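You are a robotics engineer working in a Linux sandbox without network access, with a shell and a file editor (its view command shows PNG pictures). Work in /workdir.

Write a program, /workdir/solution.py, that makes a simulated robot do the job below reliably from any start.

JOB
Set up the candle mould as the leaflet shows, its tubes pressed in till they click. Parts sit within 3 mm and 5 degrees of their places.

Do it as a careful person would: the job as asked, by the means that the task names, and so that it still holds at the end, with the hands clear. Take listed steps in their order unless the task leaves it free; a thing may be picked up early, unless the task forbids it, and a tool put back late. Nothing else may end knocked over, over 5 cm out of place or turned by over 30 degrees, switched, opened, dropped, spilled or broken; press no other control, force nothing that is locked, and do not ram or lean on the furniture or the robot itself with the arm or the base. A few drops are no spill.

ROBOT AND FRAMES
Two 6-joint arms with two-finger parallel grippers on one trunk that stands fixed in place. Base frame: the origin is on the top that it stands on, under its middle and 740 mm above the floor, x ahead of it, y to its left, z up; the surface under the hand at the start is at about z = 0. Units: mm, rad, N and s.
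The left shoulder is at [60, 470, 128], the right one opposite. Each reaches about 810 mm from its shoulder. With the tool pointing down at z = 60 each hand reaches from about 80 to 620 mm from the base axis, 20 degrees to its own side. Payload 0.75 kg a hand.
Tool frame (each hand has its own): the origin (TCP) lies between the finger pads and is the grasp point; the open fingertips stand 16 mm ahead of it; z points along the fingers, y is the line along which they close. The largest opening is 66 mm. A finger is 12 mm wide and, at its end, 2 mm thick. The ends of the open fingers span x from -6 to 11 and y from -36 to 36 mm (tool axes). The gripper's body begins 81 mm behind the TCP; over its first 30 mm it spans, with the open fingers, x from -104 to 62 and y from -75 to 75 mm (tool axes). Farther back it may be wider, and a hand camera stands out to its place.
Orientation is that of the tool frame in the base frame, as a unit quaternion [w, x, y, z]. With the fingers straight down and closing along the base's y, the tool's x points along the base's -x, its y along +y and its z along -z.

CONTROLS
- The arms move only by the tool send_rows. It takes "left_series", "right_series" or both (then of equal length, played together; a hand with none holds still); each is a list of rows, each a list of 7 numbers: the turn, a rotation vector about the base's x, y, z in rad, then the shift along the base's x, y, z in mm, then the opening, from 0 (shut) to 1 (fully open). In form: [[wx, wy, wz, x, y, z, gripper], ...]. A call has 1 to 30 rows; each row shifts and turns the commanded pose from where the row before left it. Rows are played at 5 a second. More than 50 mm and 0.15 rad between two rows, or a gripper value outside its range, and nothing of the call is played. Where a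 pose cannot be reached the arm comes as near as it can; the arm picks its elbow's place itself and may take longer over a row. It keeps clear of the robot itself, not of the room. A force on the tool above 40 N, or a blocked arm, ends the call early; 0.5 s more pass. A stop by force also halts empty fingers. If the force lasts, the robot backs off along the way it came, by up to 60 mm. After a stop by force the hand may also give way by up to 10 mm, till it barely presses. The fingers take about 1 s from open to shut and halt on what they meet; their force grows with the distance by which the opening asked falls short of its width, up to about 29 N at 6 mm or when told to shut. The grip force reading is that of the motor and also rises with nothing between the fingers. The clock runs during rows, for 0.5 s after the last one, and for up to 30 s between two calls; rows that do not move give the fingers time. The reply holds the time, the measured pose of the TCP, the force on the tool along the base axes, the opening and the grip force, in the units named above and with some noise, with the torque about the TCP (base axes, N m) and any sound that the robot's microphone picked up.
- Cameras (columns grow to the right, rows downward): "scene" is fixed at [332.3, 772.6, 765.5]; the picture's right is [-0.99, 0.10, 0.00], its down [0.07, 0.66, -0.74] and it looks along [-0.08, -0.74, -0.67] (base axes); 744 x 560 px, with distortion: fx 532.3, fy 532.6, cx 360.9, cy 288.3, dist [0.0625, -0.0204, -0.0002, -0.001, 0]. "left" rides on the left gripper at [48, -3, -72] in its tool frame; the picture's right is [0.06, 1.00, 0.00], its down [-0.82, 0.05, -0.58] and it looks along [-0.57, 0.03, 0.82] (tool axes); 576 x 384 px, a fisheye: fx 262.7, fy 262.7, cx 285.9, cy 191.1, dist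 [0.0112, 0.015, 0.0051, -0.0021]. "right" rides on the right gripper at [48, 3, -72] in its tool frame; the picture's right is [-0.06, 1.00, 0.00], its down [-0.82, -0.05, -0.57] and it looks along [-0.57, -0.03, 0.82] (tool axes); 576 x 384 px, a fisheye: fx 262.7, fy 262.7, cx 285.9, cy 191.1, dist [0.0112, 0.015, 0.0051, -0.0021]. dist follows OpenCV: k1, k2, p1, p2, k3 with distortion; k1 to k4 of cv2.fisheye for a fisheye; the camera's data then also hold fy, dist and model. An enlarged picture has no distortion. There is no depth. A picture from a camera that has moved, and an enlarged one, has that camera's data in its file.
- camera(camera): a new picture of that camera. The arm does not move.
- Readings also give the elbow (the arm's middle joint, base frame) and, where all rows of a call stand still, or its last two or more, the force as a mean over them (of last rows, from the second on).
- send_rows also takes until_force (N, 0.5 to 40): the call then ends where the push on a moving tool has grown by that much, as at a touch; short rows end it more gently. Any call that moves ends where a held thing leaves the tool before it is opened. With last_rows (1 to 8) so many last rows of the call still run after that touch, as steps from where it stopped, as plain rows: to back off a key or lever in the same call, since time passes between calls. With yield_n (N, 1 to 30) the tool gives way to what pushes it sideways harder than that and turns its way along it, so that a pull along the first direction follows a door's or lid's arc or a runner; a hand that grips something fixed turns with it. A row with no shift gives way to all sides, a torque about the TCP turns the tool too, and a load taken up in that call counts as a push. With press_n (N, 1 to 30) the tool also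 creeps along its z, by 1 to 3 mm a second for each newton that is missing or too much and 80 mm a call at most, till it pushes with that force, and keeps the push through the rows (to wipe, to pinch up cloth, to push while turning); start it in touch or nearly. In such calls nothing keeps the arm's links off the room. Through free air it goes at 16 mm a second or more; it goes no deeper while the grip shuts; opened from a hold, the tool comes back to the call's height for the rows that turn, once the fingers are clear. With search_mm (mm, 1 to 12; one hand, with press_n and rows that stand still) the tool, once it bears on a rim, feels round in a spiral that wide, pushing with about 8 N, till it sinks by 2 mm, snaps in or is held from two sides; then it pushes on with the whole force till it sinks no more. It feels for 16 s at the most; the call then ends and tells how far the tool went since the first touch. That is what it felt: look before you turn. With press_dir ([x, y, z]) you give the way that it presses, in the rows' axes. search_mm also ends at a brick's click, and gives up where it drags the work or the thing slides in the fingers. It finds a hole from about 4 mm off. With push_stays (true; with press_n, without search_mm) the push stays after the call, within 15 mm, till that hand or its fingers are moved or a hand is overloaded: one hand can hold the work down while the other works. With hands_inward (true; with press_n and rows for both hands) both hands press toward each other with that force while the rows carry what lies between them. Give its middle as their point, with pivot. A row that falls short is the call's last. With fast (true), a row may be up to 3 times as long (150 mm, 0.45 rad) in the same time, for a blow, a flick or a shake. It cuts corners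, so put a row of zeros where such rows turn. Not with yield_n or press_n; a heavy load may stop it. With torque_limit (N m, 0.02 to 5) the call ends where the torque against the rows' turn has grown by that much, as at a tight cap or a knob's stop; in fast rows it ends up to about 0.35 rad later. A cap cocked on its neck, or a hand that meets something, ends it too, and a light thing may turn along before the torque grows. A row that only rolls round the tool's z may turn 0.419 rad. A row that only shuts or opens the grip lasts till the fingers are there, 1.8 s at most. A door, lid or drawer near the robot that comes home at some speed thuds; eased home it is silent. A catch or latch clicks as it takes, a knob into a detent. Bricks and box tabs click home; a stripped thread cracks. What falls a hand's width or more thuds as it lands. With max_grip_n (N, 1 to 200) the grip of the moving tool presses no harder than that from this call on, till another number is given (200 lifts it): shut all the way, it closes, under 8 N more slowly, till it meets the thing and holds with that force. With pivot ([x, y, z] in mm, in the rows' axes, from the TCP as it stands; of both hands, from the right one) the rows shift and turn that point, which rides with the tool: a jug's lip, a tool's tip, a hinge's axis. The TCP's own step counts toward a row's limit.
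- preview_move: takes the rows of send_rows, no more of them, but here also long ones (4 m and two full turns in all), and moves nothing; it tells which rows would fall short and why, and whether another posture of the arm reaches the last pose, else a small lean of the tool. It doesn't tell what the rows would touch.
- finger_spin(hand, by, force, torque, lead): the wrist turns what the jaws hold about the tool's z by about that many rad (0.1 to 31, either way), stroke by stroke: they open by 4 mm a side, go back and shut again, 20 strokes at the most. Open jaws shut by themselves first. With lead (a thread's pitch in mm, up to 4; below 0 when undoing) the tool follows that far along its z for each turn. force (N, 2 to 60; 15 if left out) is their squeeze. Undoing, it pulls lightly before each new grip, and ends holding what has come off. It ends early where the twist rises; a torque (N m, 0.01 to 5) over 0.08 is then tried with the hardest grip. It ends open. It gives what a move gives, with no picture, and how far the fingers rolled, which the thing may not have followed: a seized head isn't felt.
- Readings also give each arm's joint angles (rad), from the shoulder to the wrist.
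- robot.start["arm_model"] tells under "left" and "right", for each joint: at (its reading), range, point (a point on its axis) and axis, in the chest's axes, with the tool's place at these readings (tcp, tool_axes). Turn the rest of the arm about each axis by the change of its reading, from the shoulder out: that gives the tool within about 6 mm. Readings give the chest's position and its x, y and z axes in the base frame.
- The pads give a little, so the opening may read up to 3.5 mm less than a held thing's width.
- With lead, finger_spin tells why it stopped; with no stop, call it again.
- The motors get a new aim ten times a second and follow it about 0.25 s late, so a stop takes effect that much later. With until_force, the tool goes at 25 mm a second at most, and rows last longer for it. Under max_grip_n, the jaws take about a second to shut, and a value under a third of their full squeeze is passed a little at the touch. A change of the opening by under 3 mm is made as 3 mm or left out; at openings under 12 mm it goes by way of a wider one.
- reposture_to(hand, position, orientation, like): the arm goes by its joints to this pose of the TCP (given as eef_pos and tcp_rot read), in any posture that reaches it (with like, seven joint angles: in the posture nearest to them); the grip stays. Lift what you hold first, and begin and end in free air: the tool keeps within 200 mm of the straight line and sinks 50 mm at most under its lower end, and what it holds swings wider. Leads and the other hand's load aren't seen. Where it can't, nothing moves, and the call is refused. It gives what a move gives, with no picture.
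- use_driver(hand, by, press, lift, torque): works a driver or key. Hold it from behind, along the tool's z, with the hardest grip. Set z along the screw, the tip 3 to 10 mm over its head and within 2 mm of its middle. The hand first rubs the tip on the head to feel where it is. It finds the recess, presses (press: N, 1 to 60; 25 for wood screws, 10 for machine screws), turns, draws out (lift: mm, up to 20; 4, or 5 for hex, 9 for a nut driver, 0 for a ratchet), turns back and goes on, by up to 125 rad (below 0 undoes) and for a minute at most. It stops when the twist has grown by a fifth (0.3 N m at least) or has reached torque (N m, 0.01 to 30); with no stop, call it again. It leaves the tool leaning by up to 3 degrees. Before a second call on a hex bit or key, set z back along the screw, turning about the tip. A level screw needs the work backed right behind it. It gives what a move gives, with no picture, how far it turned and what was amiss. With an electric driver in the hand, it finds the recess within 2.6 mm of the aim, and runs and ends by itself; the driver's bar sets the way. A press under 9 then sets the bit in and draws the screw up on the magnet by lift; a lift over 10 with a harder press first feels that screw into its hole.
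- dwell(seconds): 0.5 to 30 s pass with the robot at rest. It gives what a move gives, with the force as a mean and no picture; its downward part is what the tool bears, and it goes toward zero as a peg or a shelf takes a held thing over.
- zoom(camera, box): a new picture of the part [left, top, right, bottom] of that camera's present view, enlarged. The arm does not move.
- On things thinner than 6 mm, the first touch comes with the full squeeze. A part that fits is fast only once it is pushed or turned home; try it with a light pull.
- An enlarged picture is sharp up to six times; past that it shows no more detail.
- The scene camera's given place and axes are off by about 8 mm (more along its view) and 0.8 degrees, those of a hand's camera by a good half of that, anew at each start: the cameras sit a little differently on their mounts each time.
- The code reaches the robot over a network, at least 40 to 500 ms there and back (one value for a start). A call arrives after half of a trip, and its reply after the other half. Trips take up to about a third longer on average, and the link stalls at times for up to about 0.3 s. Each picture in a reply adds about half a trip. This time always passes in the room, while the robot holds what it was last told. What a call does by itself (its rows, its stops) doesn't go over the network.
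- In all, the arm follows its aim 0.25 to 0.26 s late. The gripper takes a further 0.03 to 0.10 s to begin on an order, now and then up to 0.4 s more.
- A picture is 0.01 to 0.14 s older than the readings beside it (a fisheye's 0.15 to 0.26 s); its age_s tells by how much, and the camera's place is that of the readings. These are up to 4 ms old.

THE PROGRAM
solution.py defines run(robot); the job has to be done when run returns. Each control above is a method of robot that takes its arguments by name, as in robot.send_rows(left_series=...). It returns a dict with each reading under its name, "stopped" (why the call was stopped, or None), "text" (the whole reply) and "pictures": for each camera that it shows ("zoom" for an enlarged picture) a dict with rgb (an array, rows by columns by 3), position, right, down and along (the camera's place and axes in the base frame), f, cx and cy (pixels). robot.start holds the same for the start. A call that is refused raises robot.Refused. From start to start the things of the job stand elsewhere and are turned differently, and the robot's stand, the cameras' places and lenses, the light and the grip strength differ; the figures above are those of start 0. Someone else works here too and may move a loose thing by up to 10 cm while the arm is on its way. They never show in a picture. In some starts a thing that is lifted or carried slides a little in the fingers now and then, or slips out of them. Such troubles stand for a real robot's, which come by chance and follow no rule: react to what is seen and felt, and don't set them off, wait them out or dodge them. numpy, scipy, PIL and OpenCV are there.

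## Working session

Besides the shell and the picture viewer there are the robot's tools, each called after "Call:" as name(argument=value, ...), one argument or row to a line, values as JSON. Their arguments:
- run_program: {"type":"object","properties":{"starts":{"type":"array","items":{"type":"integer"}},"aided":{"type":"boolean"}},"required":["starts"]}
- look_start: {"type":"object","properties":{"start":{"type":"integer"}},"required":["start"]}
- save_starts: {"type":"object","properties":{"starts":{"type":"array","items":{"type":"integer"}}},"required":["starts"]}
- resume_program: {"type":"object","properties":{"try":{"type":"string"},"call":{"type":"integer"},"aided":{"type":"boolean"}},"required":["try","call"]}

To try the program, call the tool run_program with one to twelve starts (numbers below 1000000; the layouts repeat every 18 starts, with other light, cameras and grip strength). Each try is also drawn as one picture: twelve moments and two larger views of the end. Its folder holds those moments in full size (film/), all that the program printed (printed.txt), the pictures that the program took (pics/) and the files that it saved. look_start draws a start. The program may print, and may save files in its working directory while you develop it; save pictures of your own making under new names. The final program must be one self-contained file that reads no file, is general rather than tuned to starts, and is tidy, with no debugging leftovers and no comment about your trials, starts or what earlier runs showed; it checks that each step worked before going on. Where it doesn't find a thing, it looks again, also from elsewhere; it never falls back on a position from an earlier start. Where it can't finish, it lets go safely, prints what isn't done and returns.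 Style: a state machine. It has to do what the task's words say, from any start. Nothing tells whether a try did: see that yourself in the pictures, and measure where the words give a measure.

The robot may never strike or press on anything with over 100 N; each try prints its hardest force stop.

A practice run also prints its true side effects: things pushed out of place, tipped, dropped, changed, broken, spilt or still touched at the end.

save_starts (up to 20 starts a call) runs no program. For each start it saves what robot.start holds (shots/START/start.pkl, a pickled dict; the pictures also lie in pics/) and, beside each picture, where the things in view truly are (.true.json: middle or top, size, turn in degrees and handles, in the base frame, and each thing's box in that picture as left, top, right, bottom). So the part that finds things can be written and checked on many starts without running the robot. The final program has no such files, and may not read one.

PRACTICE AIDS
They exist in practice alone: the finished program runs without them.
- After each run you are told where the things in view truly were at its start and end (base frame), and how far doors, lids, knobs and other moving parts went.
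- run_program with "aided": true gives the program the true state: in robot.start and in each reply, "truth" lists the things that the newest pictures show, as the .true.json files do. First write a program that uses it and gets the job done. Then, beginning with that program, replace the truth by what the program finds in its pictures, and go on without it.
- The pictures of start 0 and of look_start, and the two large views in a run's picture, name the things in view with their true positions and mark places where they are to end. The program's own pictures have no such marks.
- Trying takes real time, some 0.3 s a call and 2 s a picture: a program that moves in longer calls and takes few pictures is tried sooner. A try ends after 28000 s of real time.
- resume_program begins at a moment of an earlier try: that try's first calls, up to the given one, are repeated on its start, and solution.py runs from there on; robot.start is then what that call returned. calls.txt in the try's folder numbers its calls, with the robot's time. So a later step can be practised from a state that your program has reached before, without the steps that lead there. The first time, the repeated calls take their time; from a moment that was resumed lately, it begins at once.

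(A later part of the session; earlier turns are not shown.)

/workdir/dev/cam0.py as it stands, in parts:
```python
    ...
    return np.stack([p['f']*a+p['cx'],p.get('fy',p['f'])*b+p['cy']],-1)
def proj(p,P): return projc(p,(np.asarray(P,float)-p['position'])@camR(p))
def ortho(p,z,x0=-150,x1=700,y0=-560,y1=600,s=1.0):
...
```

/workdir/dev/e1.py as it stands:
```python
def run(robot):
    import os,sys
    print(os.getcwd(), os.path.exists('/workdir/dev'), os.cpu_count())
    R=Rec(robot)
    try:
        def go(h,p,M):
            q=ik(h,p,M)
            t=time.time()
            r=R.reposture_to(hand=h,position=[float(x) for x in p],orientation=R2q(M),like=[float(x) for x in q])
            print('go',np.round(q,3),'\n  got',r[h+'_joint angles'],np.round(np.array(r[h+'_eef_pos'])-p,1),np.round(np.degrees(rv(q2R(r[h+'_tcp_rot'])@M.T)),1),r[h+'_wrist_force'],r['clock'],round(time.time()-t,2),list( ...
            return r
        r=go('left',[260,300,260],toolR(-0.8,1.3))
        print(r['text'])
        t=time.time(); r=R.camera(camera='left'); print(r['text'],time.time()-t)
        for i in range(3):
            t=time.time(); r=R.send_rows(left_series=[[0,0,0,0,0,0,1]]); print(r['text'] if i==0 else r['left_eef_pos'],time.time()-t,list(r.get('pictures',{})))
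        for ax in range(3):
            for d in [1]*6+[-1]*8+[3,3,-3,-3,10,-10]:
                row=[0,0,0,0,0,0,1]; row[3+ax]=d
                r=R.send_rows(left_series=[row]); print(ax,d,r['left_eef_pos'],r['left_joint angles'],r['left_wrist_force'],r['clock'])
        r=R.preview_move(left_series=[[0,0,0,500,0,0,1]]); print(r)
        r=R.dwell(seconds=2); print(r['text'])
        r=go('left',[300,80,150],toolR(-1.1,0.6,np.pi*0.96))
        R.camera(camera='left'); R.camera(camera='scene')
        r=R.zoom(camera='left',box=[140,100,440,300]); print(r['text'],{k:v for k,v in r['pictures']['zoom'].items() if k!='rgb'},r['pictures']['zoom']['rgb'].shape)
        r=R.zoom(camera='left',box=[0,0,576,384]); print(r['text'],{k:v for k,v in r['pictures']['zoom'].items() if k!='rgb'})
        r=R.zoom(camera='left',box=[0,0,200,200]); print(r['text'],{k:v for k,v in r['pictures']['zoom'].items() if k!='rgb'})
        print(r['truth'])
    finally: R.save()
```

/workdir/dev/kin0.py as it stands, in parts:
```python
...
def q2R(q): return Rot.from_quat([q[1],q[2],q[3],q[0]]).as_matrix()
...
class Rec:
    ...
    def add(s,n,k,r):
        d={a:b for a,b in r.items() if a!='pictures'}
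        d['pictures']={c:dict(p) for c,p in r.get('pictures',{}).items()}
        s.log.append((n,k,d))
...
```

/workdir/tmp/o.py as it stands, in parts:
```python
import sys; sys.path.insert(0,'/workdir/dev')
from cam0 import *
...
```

View /workdir/tmp/m1.png

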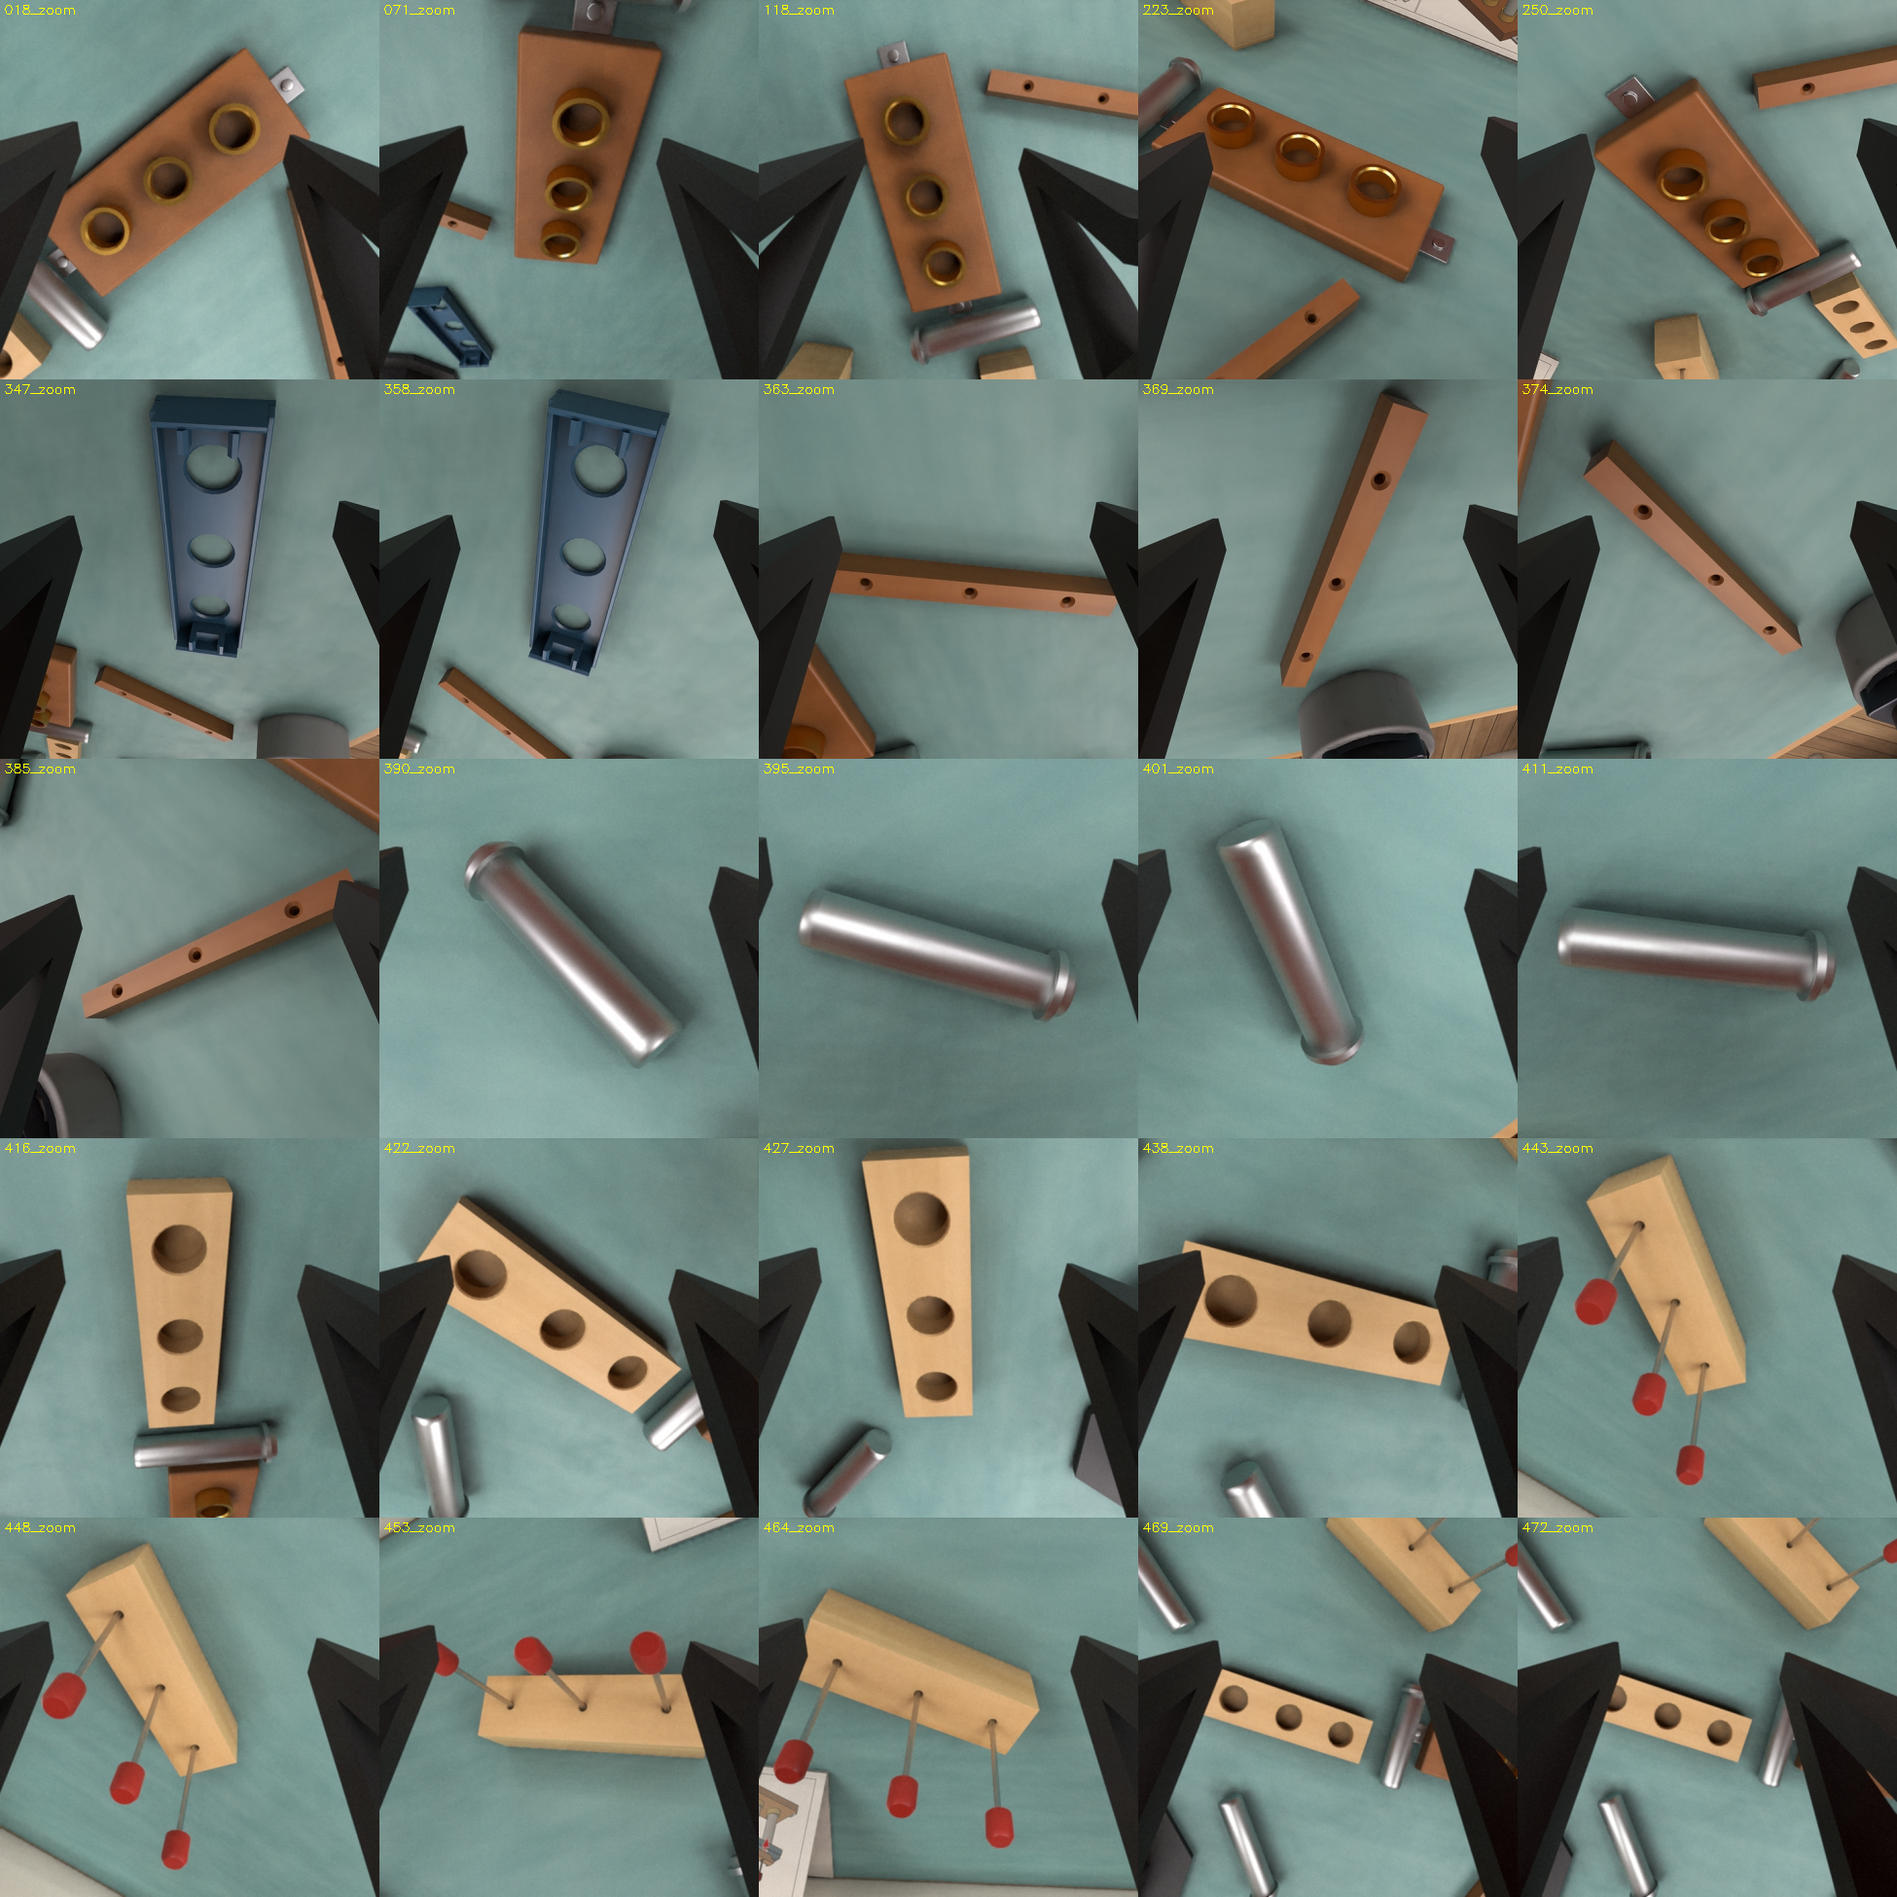

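```bash
cd /workdir; mkdir -p src; cat > src/a_geom.py <<'E'
import itertools
from dataclasses import dataclass, field

import cv2
import numpy as np
from scipy.spatial.transform import Rotation

X, Y, Z = np.eye(3)
DEG = np.pi / 180


# ------------------------------------------------------------------ poses (4 x 4 matrices, mm)

def unit(v):
    v = np.asarray(v, float)
    return v / np.maximum(np.linalg.norm(v, axis=-1, keepdims=True), 1e-12)


def wrap(angle):
    return (angle + np.pi) % (2 * np.pi) - np.pi


def rot(vector):
    return cv2.Rodrigues(np.asarray(vector, float))[0]


def rotvec(matrix):
    return Rotation.from_matrix(matrix[:3, :3]).as_rotvec()


def pose(place=(0, 0, 0), turn=None):
    out = np.eye(4)
    out[:3, 3] = place
    if turn is not None:
        out[:3, :3] = turn
    return out


def flat_pose(x, y, yaw, z=0.0):
    return pose((x, y, z), rot(Z * yaw))


def inv(T):
    return pose(-T[:3, :3].T @ T[:3, 3], T[:3, :3].T)


def apply(T, points):
    return np.asarray(points, float) @ T[:3, :3].T + T[:3, 3]


def shifted(T, shift):
    return pose(T[:3, 3] + shift, T[:3, :3])


def twisted(T, twist):
    """T turned about its own origin and shifted, both along the outer axes."""
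    return pose(T[:3, 3] + twist[3:], rot(twist[:3]) @ T[:3, :3])


def twist_between(A, B):
    return np.r_[rotvec(B[:3, :3] @ A[:3, :3].T), B[:3, 3] - A[:3, 3]]


def yaw_of(v):
    return np.arctan2(v[1], v[0])


def angle_between(a, b):
    return np.arccos(np.clip(unit(a) @ unit(b), -1, 1))


def turn_onto(a, b):
    return rot(unit(np.cross(a, b)) * angle_between(a, b))


def slides(*directions):
    """Ways in which a pose may be off, as twists of one standard deviation."""
    return np.array([np.r_[0, 0, 0, d] for d in directions], float)


def turns(T, pivot, *axes):
    return np.array([np.r_[a, np.cross(a, T[:3, 3] - pivot)] for a in axes], float)
E
cat > src/b_shape.py <<'E'


# ------------------------------------------------------------------ shapes

@dataclass
class Solid:
    """An upright box or cylinder, with round holes (x, y, radius) right through it."""
    lo: np.ndarray
    hi: np.ndarray
    round: bool = False
    holes: tuple = ()

    def blocks(self, points, eye):
        """Which of the points does it hide from the eye?"""
        lo, hi = self.lo + 0.2, self.hi - 0.2
        way = eye - points
        way = np.where(np.abs(way) < 1e-9, 1e-9, way)
        a, b = (lo - points) / way, (hi - points) / way
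        enter = np.maximum(np.minimum(a, b).max(1), 0)
        leave = np.minimum(np.maximum(a, b).min(1), 1)

        def through(x, y, radius):
            p, d = points[:, :2] - (x, y), way[:, :2]
            dd = (d * d).sum(1)
            middle = -(p * d).sum(1) / dd
            half = middle ** 2 - ((p * p).sum(1) - radius ** 2) / dd
            half = np.where(half > 0, np.sqrt(np.abs(half)), -1)
            return middle - half, middle + half

        if self.round:
            a, b = through(*(lo + hi)[:2] / 2, (hi[0] - lo[0]) / 2)
            enter, leave = np.maximum(enter, a), np.minimum(leave, b)
        hidden = leave > enter
        for x, y, radius in self.holes:
            a, b = through(x, y, radius + 0.2)
            hidden &= ~((a <= enter) & (b >= leave))
        return hidden

    def distance(self, points):
        gap = np.abs(points - (self.lo + self.hi) / 2) - (self.hi - self.lo) / 2
        if self.round:
            side = np.linalg.norm(points[..., :2] - (self.lo + self.hi)[:2] / 2, axis=-1)
            gap = np.stack([side - (self.hi[0] - self.lo[0]) / 2, gap[..., 2]], -1)
        return np.linalg.norm(np.maximum(gap, 0), axis=-1) + np.minimum(gap.max(-1), 0)


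class Shape:
    """A rigid thing: solids that hide and collide, and the edges that a picture shows of it."""

    def __init__(self, step=3.0):
        self.step, self.solids, self.barrels = step, [], []
        self.points, self.tangents = np.zeros((0, 3)), np.zeros((0, 3))

    def _edge(self, points, tangents):
        self.points = np.vstack([self.points, points])
        self.tangents = np.vstack([self.tangents, np.broadcast_to(tangents, points.shape)])
        return self

    def line(self, *corners):
        for a, b in zip(np.array(corners[:-1], float), np.array(corners[1:], float)):
            n = max(2, int(np.linalg.norm(b - a) / self.step))
            self._edge(a + np.outer((np.arange(n) + 0.5) / n, b - a), unit(b - a))
        return self

    def circle(self, x, radius, z, count=None):
        count = count or max(14, int(2 * np.pi * radius / (0.8 * self.step)))
        a = np.arange(count) * 2 * np.pi / count
        c, s = np.cos(a), np.sin(a)
        return self._edge(np.c_[x + radius * c, radius * s, z + 0 * a], np.c_[-s, c, 0 * a])

    def rectangle(self, x0, x1, y0, y1, z):
        return self.line((x0, y0, z), (x1, y0, z), (x1, y1, z), (x0, y1, z), (x0, y0, z))

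    def box(self, xs, ys, zs, holes=(), edges="top foot posts"):
        lo, hi = np.sort(np.array([xs, ys, zs], float)).T
        self.solids.append(Solid(lo, hi, False, holes))
        for name, z in (("top", hi[2]), ("foot", lo[2])):
            if name in edges:
                self.rectangle(lo[0], hi[0], lo[1], hi[1], z)
        if "posts" in edges:
            for x, y in itertools.product(xs, ys):
                self.line((x, y, lo[2]), (x, y, hi[2]))
        return self

    def cylinder(self, x, radius, zs, bore=None, edges="top foot sides"):
        holes = ((x, 0, bore),) if bore else ()
        self.solids.append(Solid(np.array([x - radius, -radius, zs[0]]),
                                 np.array([x + radius, radius, zs[1]]), True, holes))
        for name, z in (("top", zs[1]), ("foot", zs[0])):
            if name in edges:
                self.circle(x, radius, z)
        if "sides" in edges:
            self.barrels.append((x, radius, zs))
        return self

    def joined(self, *placed):
        """A new shape: this one with others set into it, each given as (shape, shift)."""
        out = Shape(self.step)
        for shape, shift in ((self, (0, 0, 0)), *placed):
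            x, y, z = shift = np.array(shift, float)
            out._edge(shape.points + shift, shape.tangents)
            out.barrels += [(bx + x, r, (z0 + z, z1 + z)) for bx, r, (z0, z1) in shape.barrels]
            out.solids += [Solid(s.lo + shift, s.hi + shift, s.round,
                                 tuple((hx + x, hy + y, r) for hx, hy, r in s.holes))
                           for s in shape.solids]
        return out

    def outline(self, eye):
        """Edge points and their directions, with the barrels' sides as seen from the eye."""
        points, tangents = [self.points], [self.tangents]
        for x, radius, (z0, z1) in self.barrels:
            out = eye[:2] - (x, 0)
            if np.linalg.norm(out) < radius * 1.05:
                continue
            n = max(2, int((z1 - z0) / self.step))
            z = z0 + (np.arange(n) + 0.5) / n * (z1 - z0)
            for side in (-1, 1):
                a = yaw_of(out) + side * np.arccos(radius / np.linalg.norm(out))
                points.append(np.c_[0 * z + x + radius * np.cos(a), 0 * z + radius * np.sin(a), z])
                tangents.append(np.tile(Z, (n, 1)))
        return np.vstack(points), np.vstack(tangents)

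    def blocks(self, points, eye):
        hidden = np.zeros(len(points), bool)
        for solid in self.solids:
            hidden |= solid.blocks(points, eye)
        return hidden

    def distance(self, points):
        return np.min([solid.distance(points) for solid in self.solids], axis=0)
E
cat > src/d_view.py <<'E'


# ------------------------------------------------------------------ pictures

def lens_project(lens, points):
    """Pixels of points that are given in the camera's axes."""
    x, y, z = np.moveaxis(np.asarray(points, float), -1, 0)
    if lens.get("model") == "fisheye":
        r = np.hypot(x, y) + 1e-9
        t = np.arctan2(r, z)
        scale = t * np.polyval(np.r_[lens["dist"][::-1], 1], t * t) / r
    else:
        scale = 1 / np.maximum(z, 1e-3)
        if "dist" in lens:
            r2 = np.minimum((x * x + y * y) * scale ** 2, 1.5)
            scale = scale * (1 + r2 * (lens["dist"][0] + r2 * lens["dist"][1]))
    return np.stack([lens["f"] * x * scale + lens["cx"],
                     lens.get("fy", lens["f"]) * y * scale + lens["cy"]], -1)


def camera_pose(picture):
    u, _, v = np.linalg.svd(np.array([picture[k] for k in ("right", "down", "along")], float).T)
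    return pose(picture["position"], u @ v)


def sample(image, pixels, border=0):
    pixels = np.asarray(pixels, np.float32)
    grid = pixels if pixels.ndim == 3 else pixels.reshape(1, -1, 2)
    out = cv2.remap(image, grid, None, cv2.INTER_LINEAR, borderValue=border)
    return out.reshape(pixels.shape[:-1] + image.shape[2:])


class View:
    """A picture, the best guess at its camera's pose, and the edges in it."""
    BINS = 8

    def __init__(self, picture, T=None):
        self.lens, self.rgb = picture, np.ascontiguousarray(picture["rgb"])
        self.T = camera_pose(picture) if T is None else T
        self.covered = np.zeros(self.rgb.shape[:2], np.uint8)
        self._tensor = self._chamfer = None

    @property
    def eye(self):
        return self.T[:3, 3]

    def project(self, points):
        return lens_project(self.lens, apply(inv(self.T), points))

    def shows(self, points):
        uv = self.project(points)
        height, width = self.covered.shape
        inside = (uv > 3).all(-1) & (uv[..., 0] < width - 4) & (uv[..., 1] < height - 4)
        inside &= (np.asarray(points) - self.eye) @ self.T[:3, 2] > 5
        uv = np.where(inside[..., None], uv, 0).astype(int)
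        return inside & (self.covered[uv[..., 1], uv[..., 0]] == 0)

    @property
    def tensor(self):
        """Colour gradients as (xx, xy, yy), in units of the weakest step that counts as an edge."""
        if self._tensor is None:
            image = np.sqrt(cv2.GaussianBlur(self.rgb.astype(np.float32), (0, 0), 1.0) + 12)
            grey = image.mean(2, keepdims=True)
            image = grey + 2.2 * cv2.GaussianBlur(image - grey, (0, 0), 0.7)
            gx, gy = (cv2.Sobel(image, -1, *d, ksize=3) / 8 for d in ((1, 0), (0, 1)))
            tensor = np.dstack([(a * b).sum(2) for a, b in ((gx, gx), (gx, gy), (gy, gy))])
            grain = np.median(tensor[..., 0] + tensor[..., 2])
            self._tensor = tensor / max(3.5 * grain, 0.045 ** 2)
        return self._tensor

    @property
    def chamfer(self):
        """For each direction, how far every pixel is from an edge that faces that way."""
        if self._chamfer is None:
            xx, xy, yy = np.moveaxis(self.tensor, 2, 0)
            facing = np.arctan2(2 * xy, xx - yy) / 2
            strength = 100 * np.sqrt(np.minimum(xx + yy, 9e4))
            gx, gy = ((strength * f(facing)).astype(np.int16) for f in (np.cos, np.sin))
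            edges = cv2.Canny(gx, gy, 110, 220, L2gradient=True) > 0
            maps = []
            for k in range(self.BINS):
                near = np.abs(wrap(2 * (facing - k * np.pi / self.BINS))) < 1.8 * np.pi / self.BINS
                maps.append(cv2.distanceTransform((~(edges & near)).astype(np.uint8), cv2.DIST_L2, 3))
            self._chamfer = np.array(maps)
        return self._chamfer

    def edges_across(self, pixels, normals, reach, keep=5):
        """The offsets and weights of the clearest edges on each pixel's normal."""
        offsets = np.arange(-reach - 1, reach + 2)
        along = normals[:, ::-1] * (1, -1)
        line = pixels[:, None] + offsets[:, None] * normals[:, None]
        tensor = sum(sample(self.tensor, line + k * along[:, None]) for k in (-1.5, 0, 1.5)) / 3

        def power(n):
            return (tensor * np.c_[n[:, 0] ** 2, 2 * n[:, 0] * n[:, 1], n[:, 1] ** 2][:, None]).sum(2)

        profile = np.sqrt(np.maximum(power(normals) - 2 * power(along), 0))
        a, b, c = profile[:, :-2], profile[:, 1:-1], profile[:, 2:]
        peak = np.where((b > a) & (b >= c) & (b > 0.7), b, 0)
        where = offsets[1:-1] + np.clip((a - c) / np.minimum(2 * (a - 2 * b + c), -1e-6), -0.5, 0.5)
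        best = np.argsort(-peak, 1)[:, :keep]
        peak, where = np.take_along_axis(peak, best, 1), np.take_along_axis(where, best, 1)
        return where, peak / (peak + 2.0)


# ------------------------------------------------------------------ fitting a shape to edges

@dataclass
class Fit:
    T: np.ndarray
    score: float = 0.0      # the share of the visible outline that lies on edges
    count: int = 0          # outline points in view
    merit: float = -np.inf
    cov: np.ndarray = None  # of the twist

    def good(self, score=0.6, count=40):
        return self.score >= score and self.count >= count


class Outline:
    """The visible edge points of a shape in one view, and how they move with its pose."""

    def __init__(self, view, shape, T, others=()):
        points, tangents = shape.outline(apply(inv(T), view.eye))
        keep = view.shows(apply(T, points))
        points, tangents = points[keep], tangents[keep] @ T[:3, :3].T
        points = apply(T, points)
        for other, place in ((shape, T), *others):
            back = inv(place)
            keep = ~other.blocks(apply(back, points), apply(back, view.eye))
            points, tangents = points[keep], tangents[keep]
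        keep = np.abs((unit(points - view.eye) * tangents).sum(1)) < 0.985
        self.view, self.points, tangents = view, points[keep], tangents[keep]
        self.pixels = view.project(self.points)
        self.normals = unit(view.project(self.points + 0.1 * tangents) - self.pixels)[:, ::-1] * (1, -1)
        arms = self.points - T[:3, 3]
        moves = [np.cross(axis, arms) for axis in (X, Y, Z)] + [X, Y, Z]
        steps = [1e-4] * 3 + [1e-2] * 3
        self.motion = np.stack([(view.project(self.points + move * h) - self.pixels) / h
                                for move, h in zip(moves, steps)], -1)
        self.across = np.einsum("ni,nik->nk", self.normals, self.motion)


def search_starts(outline, ways, wanted):
    """Try a grid over the ways that the pose may be off; give the best distinct matches."""
    pick = np.linspace(0, len(outline.pixels) - 1, min(len(outline.pixels), 160)).astype(int)
    motion = outline.motion[pick] @ ways.T
    _, spread, axes = np.linalg.svd(motion.reshape(-1, len(ways)), full_matrices=False)
    spread = spread / np.sqrt(len(pick))
    step = 3.0
    while np.prod(2 * np.round(2.6 * spread / step) + 1) > 16000:
        step *= 1.12
    halves = np.round(2.6 * spread / step).astype(int)
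    grid = np.stack(np.meshgrid(*[np.arange(-n, n + 1) for n in halves], indexing="ij"), -1)
    grid = grid.reshape(-1, len(spread))
    guesses = (grid * step / np.maximum(spread, 1e-6)) @ axes
    keep = (guesses ** 2).sum(1) < 3.3 ** 2
    grid, guesses = grid[keep], guesses[keep]
    chamfer = outline.view.chamfer
    uv = outline.pixels[pick] + (guesses @ motion.reshape(-1, len(ways)).T).reshape(len(guesses), -1, 2)
    uv = np.clip(uv + 0.5, 0, np.array(chamfer.shape[:0:-1]) - 1).astype(np.int32)
    facing = np.round(yaw_of(outline.normals[pick].T) / np.pi * View.BINS).astype(int) % View.BINS
    near = np.maximum(1 - chamfer[facing, uv[..., 1], uv[..., 0]] / (1.3 * step + 1), 0)
    merit = near.mean(1) - 0.004 * (guesses ** 2).sum(1)
    starts = []
    while len(starts) < wanted and merit.max() > 0.1:
        best = merit.argmax()
        starts.append(guesses[best])
        merit[np.abs(grid - grid[best]).max(1) <= 1] = 0
    return starts, step


def refine(views, shape, T0, ways, z, blur):
    """Pull the outline onto the edges. views: pairs of a view and what else stands in it."""
    for blur in (blur, max(1.6, blur / 2), 1.1, 0.9):
        T = twisted(T0, z @ ways)
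        outlines = [Outline(view, shape, T, others) for view, others in views]
        outlines = [o for o in outlines if len(o.pixels)]
        if sum(len(o.pixels) for o in outlines) < 12:
            return Fit(T)
        found = [o.view.edges_across(o.pixels, o.normals, int(2.5 * blur + 3)) for o in outlines]
        where, weight = (np.vstack(part) for part in zip(*found))
        J = np.vstack([o.across for o in outlines]) @ ways.T
        step = np.zeros(len(ways))
        for width in np.geomspace(blur, max(0.9, blur / 2), 5):
            off = where - (J @ step)[:, None]
            belief = weight * np.exp(-off ** 2 / (2 * width ** 2))
            share = belief / (belief.sum(1, keepdims=True) + 0.12)
            trust = 0.35 / width ** 2
            info = J.T @ (J * (trust * share.sum(1))[:, None]) + np.eye(len(ways))
            step += np.linalg.solve(info, trust * J.T @ (share * off).sum(1) - z - step)
        z = z + step
    off = np.abs(where - (J @ step)[:, None])
    hits = ((off < 1.5) & (weight > 0.3)).any(1)
    merit = (weight * np.exp(-off ** 2 / 3)).max(1).sum() / (len(hits) + 25) - 0.003 * z @ z
    return Fit(twisted(T0, z @ ways), hits.mean(), len(hits), merit, ways.T @ np.linalg.inv(info) @ ways)


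def fit_shape(views, shape, T0, ways, tries=4):
    """The pose near T0 at which the shape's outline best matches the views."""
    outline = max((Outline(view, shape, T0, others) for view, others in views),
                  key=lambda o: len(o.pixels))
    if len(outline.pixels) < 12:
        return Fit(T0)
    starts, step = search_starts(outline, ways, tries)
    fits = [refine(views, shape, T0, ways, z, max(2.5, 0.9 * step)) for z in starts]
    return max(fits, key=lambda fit: fit.merit, default=Fit(T0))
E
cat > dev/dv.py <<'E'
import sys,pickle,glob,time; sys.path.insert(0,'/workdir/dev')
for f in sorted(glob.glob('/workdir/src/[a-y]_*.py')): exec(compile(open(f).read(),f,'exec'))
import kin0
np.set_printoptions(precision=2,suppress=True,linewidth=160)
def draw(view,items,scale=1.0,others=()):
    im=cv2.resize(view.rgb[:,:,::-1],None,fx=scale,fy=scale,interpolation=cv2.INTER_CUBIC).copy()
    for i,(sh,T) in enumerate(items):
        o=Outline(view,sh,T,[x for j,x in enumerate(items) if j!=i]+list(others))
        if not len(o.pixels): continue
        w,g=view.edges_across(o.pixels,o.normals,4); hit=((np.abs(w)<1.5)&(g>0.3)).any(1)
        for p,h in zip(o.pixels,hit):
            p=(p+0.5)*scale-0.5
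            cv2.circle(im,(int(p[0]*8+.5),int(p[1]*8+.5)),8,(0,255,0) if h else (255,0,255),-1,cv2.LINE_AA,3)
    return im
def mont(ims,cols,w,out='/workdir/tmp/m1.png',labels=None):
    o=[]
    for i,im in enumerate(ims):
        im=cv2.resize(im,(w,int(im.shape[0]*w/im.shape[1])),interpolation=cv2.INTER_AREA if w<im.shape[1] else cv2.INTER_CUBIC)
        if labels: cv2.putText(im,str(labels[i]),(4,14),0,0.45,(0,255,255),1)
        o.append(im)
    H=max(i.shape[0] for i in o); o=[np.vstack([i,np.zeros((H-i.shape[0],w,3),np.uint8)]) for i in o]
    while len(o)%cols: o.append(o[0]*0)
    cv2.imwrite(out,np.vstack([np.hstack(o[i:i+cols]) for i in range(0,len(o),cols)]))
def shots(run):
    out=[]; last=None
    for i,(n,k,d) in enumerate(pickle.load(open(f'/workdir/runs/{run}/log.pkl','rb'))):
        if 'left_eef_pos' in d: last=d
        if n in('zoom','camera'): out.append(dict(i=i,kind=n,cam=k['camera'],pic=list(d['pictures'].values())[0],read=last,args=k))
    return out
def readT(r,h): return pose(r[h+'_eef_pos'],kin0.q2R(r[h+'_tcp_rot']))
E
cat > tmp/g1.py <<'E'
exec(open('/workdir/dev/dv.py').read())
def base(g):
    L,W,H,r,ri,h,pitch=g
    s=Shape().box((-L,L),(-W,W),(0,H))
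    for x in (-pitch,0,pitch): s.cylinder(x,r,(H,h),bore=ri).circle(x,ri,h-1.5)
    return s
S=[s for s in shots('005_start7') if s['kind']=='zoom'][:73]
B=flat_pose(300,35,np.pi/2); sh=base([110,42,18,18,13.5,36,60]); ims=[];lab=[]
for s in S[::6]:
    v=View(s['pic']); t=time.time()
    ways=np.vstack([turns(B,v.eye,X*3*DEG,Y*3*DEG,Z*3*DEG),slides(X*8,Y*8,Z*8)])
    f=fit_shape([(v,())],sh,B,ways,8); print(s['i'],round(f.score,2),f.count,twist_between(B,f.T)*[57,57,57,1,1,1],round(time.time()-t,2))
    ims.append(draw(v,[(sh,f.T)])); lab.append(s['i'])
mont(ims[:12],4,480,labels=lab)
E
python3 tmp/g1.py
```

```text
4 0.71 602 [  0.7   -1.42   0.45   8.2    5.83 -10.06] 0.5
34 0.7 614 [-1.95 -1.25 -0.07  7.14  3.76 -4.33] 0.36
64 0.79 595 [-1.23 -1.18  0.03  9.    1.98 -5.25] 0.53
94 0.79 523 [-0.59 -0.99  1.03 11.39  7.43 -5.59] 0.52
124 0.63 604 [ 0.75 -1.51  1.05 10.53  4.37 -4.83] 0.51
139 0.65 496 [ 2.71 -1.37  1.23 12.11 17.32 -5.42] 0.46
151 0.71 499 [ 2.85 -0.48  1.45 10.19 18.62 -7.95] 0.55
182 0.81 602 [-0.77 -3.07  2.92  6.94 20.77  4.59] 0.68
212 0.82 554 [-0.59 -3.18  1.46 12.73 21.44 -1.77] 0.44
242 0.82 628 [-1.91 -2.7   1.48 15.69  9.4  -8.01] 0.57
269 0.8 600 [ 0.05 -2.94  3.81  3.3  19.46 -0.65] 0.53
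281 0.82 601 [-0.11 -2.86  3.73  2.85 19.21 -0.95] 0.43
300 0.59 289 [ -3.7   -1.51   0.71  -2.62   6.84 -26.37] 0.33
```

View /workdir/tmp/m1.png

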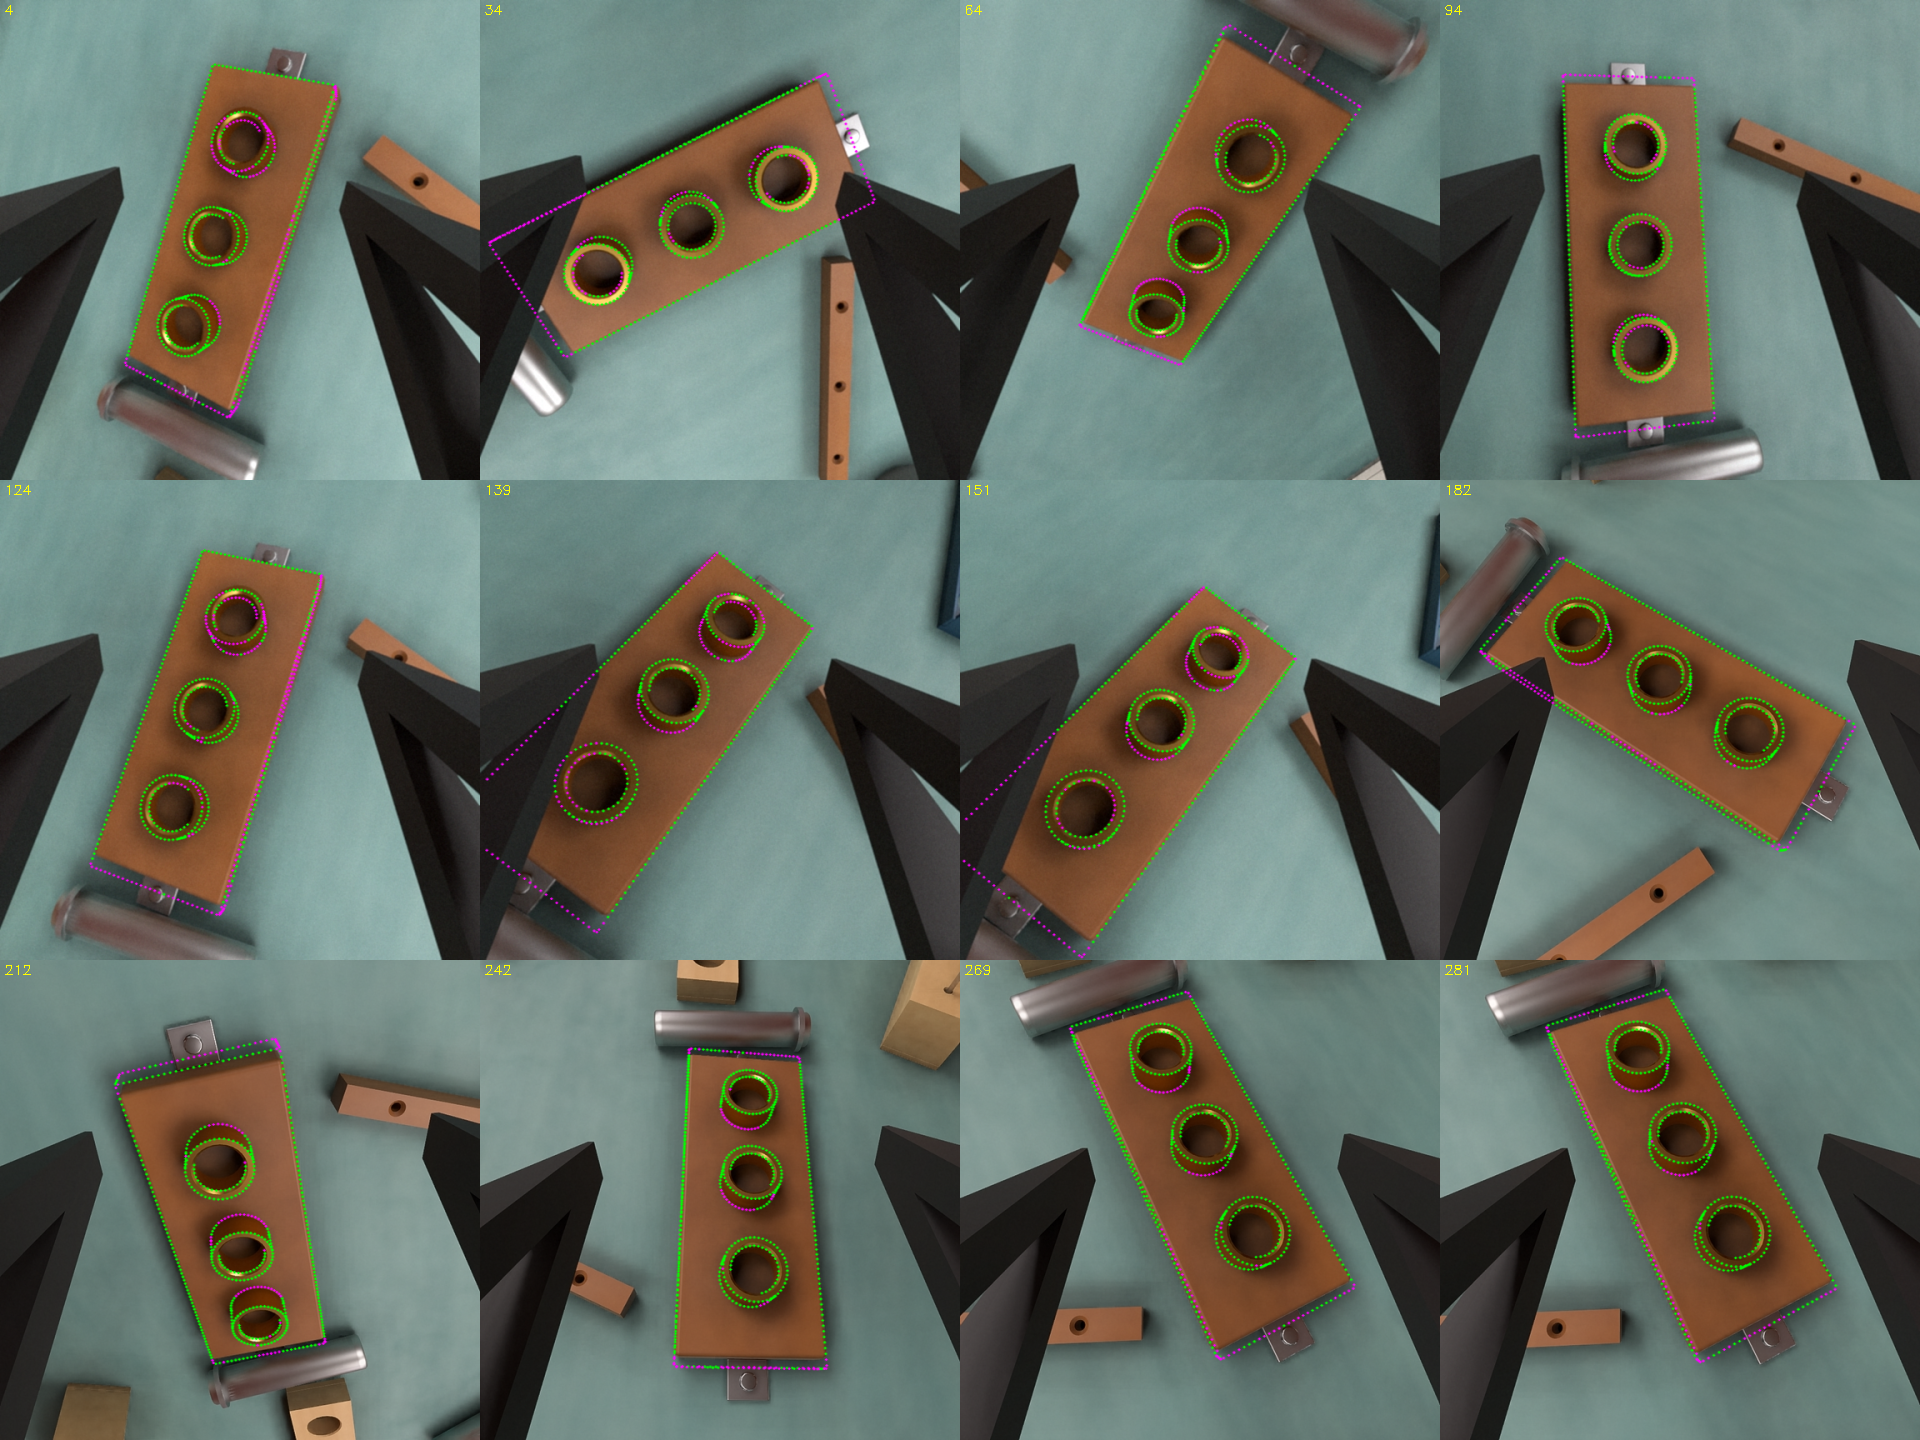

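```bash
cd /workdir; cat >> dev/dv.py <<'E'
from scipy.spatial import cKDTree
def fit_geom(fn,g,free,items,ways_fn,blurs=(6,4,3,2,1.5,1.1,1,1),verbose=True):
    "items: list of [view,T,others]; g: dict"
    g=dict(g)
    for blur in blurs:
        sh=fn(g); H=np.eye(len(free))*0.3; b=np.zeros(len(free)); keep=[]
        pert=[fn({**g,k:g[k]+1e-4}) for k in free]
        for it in items:
            v,T,oth=it; o=Outline(v,sh,T,oth)
            if len(o.pixels)<12: continue
            eye=apply(inv(T),v.eye); P=apply(T,sh.outline(eye)[0]); idx=cKDTree(P).query(o.points)[1]
            Jg=[]
            for p in pert:
                Q=apply(T,p.outline(eye)[0])
                Jg.append(((v.project(Q[idx])-o.pixels)*o.normals).sum(1)/1e-4 if len(Q)==len(P) else np.zeros(len(idx)))
            Jg=np.array(Jg).T; ways=ways_fn(v,T); Jp=o.across@ways.T
            wh,we=v.edges_across(o.pixels,o.normals,int(2.5*blur+3)); be=we*np.exp(-wh**2/(2*blur**2)); shr=be/(be.sum(1,keepdims=True)+.12)
            w=shr.sum(1); r=(shr*wh).sum(1)
            A=np.linalg.inv(Jp.T@(Jp*w[:,None])+np.eye(len(ways))); Bm=Jp.T@(Jg*w[:,None]); c=Jp.T@r
            H+=Jg.T@(Jg*w[:,None])-Bm.T@A@Bm; b+=Jg.T@r-Bm.T@A@c; keep.append((it,A,Bm,c,ways))
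        d=np.linalg.solve(H,b)
        for k,x in zip(free,d): g[k]+=x
        for it,A,Bm,c,ways in keep: it[1]=twisted(it[1],(A@(c-Bm@d))@ways)
    if verbose: print({k:round(float(x),2) for k,x in g.items()})
    return g
def camways(v,T,a=3,s=8): return np.vstack([turns(T,v.eye,X*a*DEG,Y*a*DEG,Z*a*DEG),slides(X*s,Y*s,Z*s)])
E
cat > tmp/g1.py <<'E'
exec(open('/workdir/dev/dv.py').read())
def base(g):
    s=Shape().box((-g['L'],g['L']),(-g['W'],g['W']),(0,g['H']),edges='')
    s.rectangle(-g['L'],g['L'],-g['W'],g['W'],g['H']); s.rectangle(-g['L2'],g['L2'],-g['W2'],g['W2'],0.3)
    for x in (-60,0,60): s.cylinder(x,g['r'],(g['H'],g['h']),bore=g['ri'],edges='top sides').circle(x,g['ri'],g['h']-g['c']).circle(x,g['rc'],g['h']).circle(x,g['r']+.05,g['H2'])
    return s
g=dict(L=105.1,W=41.2,L2=105.4,W2=41.6,H=18.1,H2=18.2,r=18.1,ri=13.3,h=35.1,c=1.5,rc=15.1)
items=[]
for run in ('005_start7','005_start25','005_start43'):
  for s in [s for s in shots(run) if s['kind']=='zoom'][:60:3]:
    v=View(s['pic']); B=flat_pose(310,45,np.pi/2)
    f=fit_shape([(v,())],base(g),B,camways(v,B),6)
    if f.good(): items.append([v,f.T,()])
print(len(items))
for i in range(3): g=fit_geom(base,g,list(g),items,camways,blurs=(2,1.5,1.1,1,1,1,1))
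ims=[draw(v,[(base(g),T)],1.6)[150:770,150:770] for v,T,_ in items[::9]]
mont(ims[:6],3,620)
E
python3 tmp/g1.py
```

```text
59
{'L': 104.6, 'W': 42.24, 'L2': 104.86, 'W2': 41.87, 'H': 17.48, 'H2': 19.49, 'r': 17.9, 'ri': 13.14, 'h': 35.1, 'c': 1.88, 'rc': 14.69}
{'L': 104.62, 'W': 42.29, 'L2': 104.96, 'W2': 41.87, 'H': 17.22, 'H2': 19.31, 'r': 17.9, 'ri': 13.15, 'h': 34.94, 'c': 1.9, 'rc': 14.69}
{'L': 104.62, 'W': 42.29, 'L2': 104.93, 'W2': 41.87, 'H': 17.34, 'H2': 19.42, 'r': 17.9, 'ri': 13.15, 'h': 35.06, 'c': 1.9, 'rc': 14.69}
```

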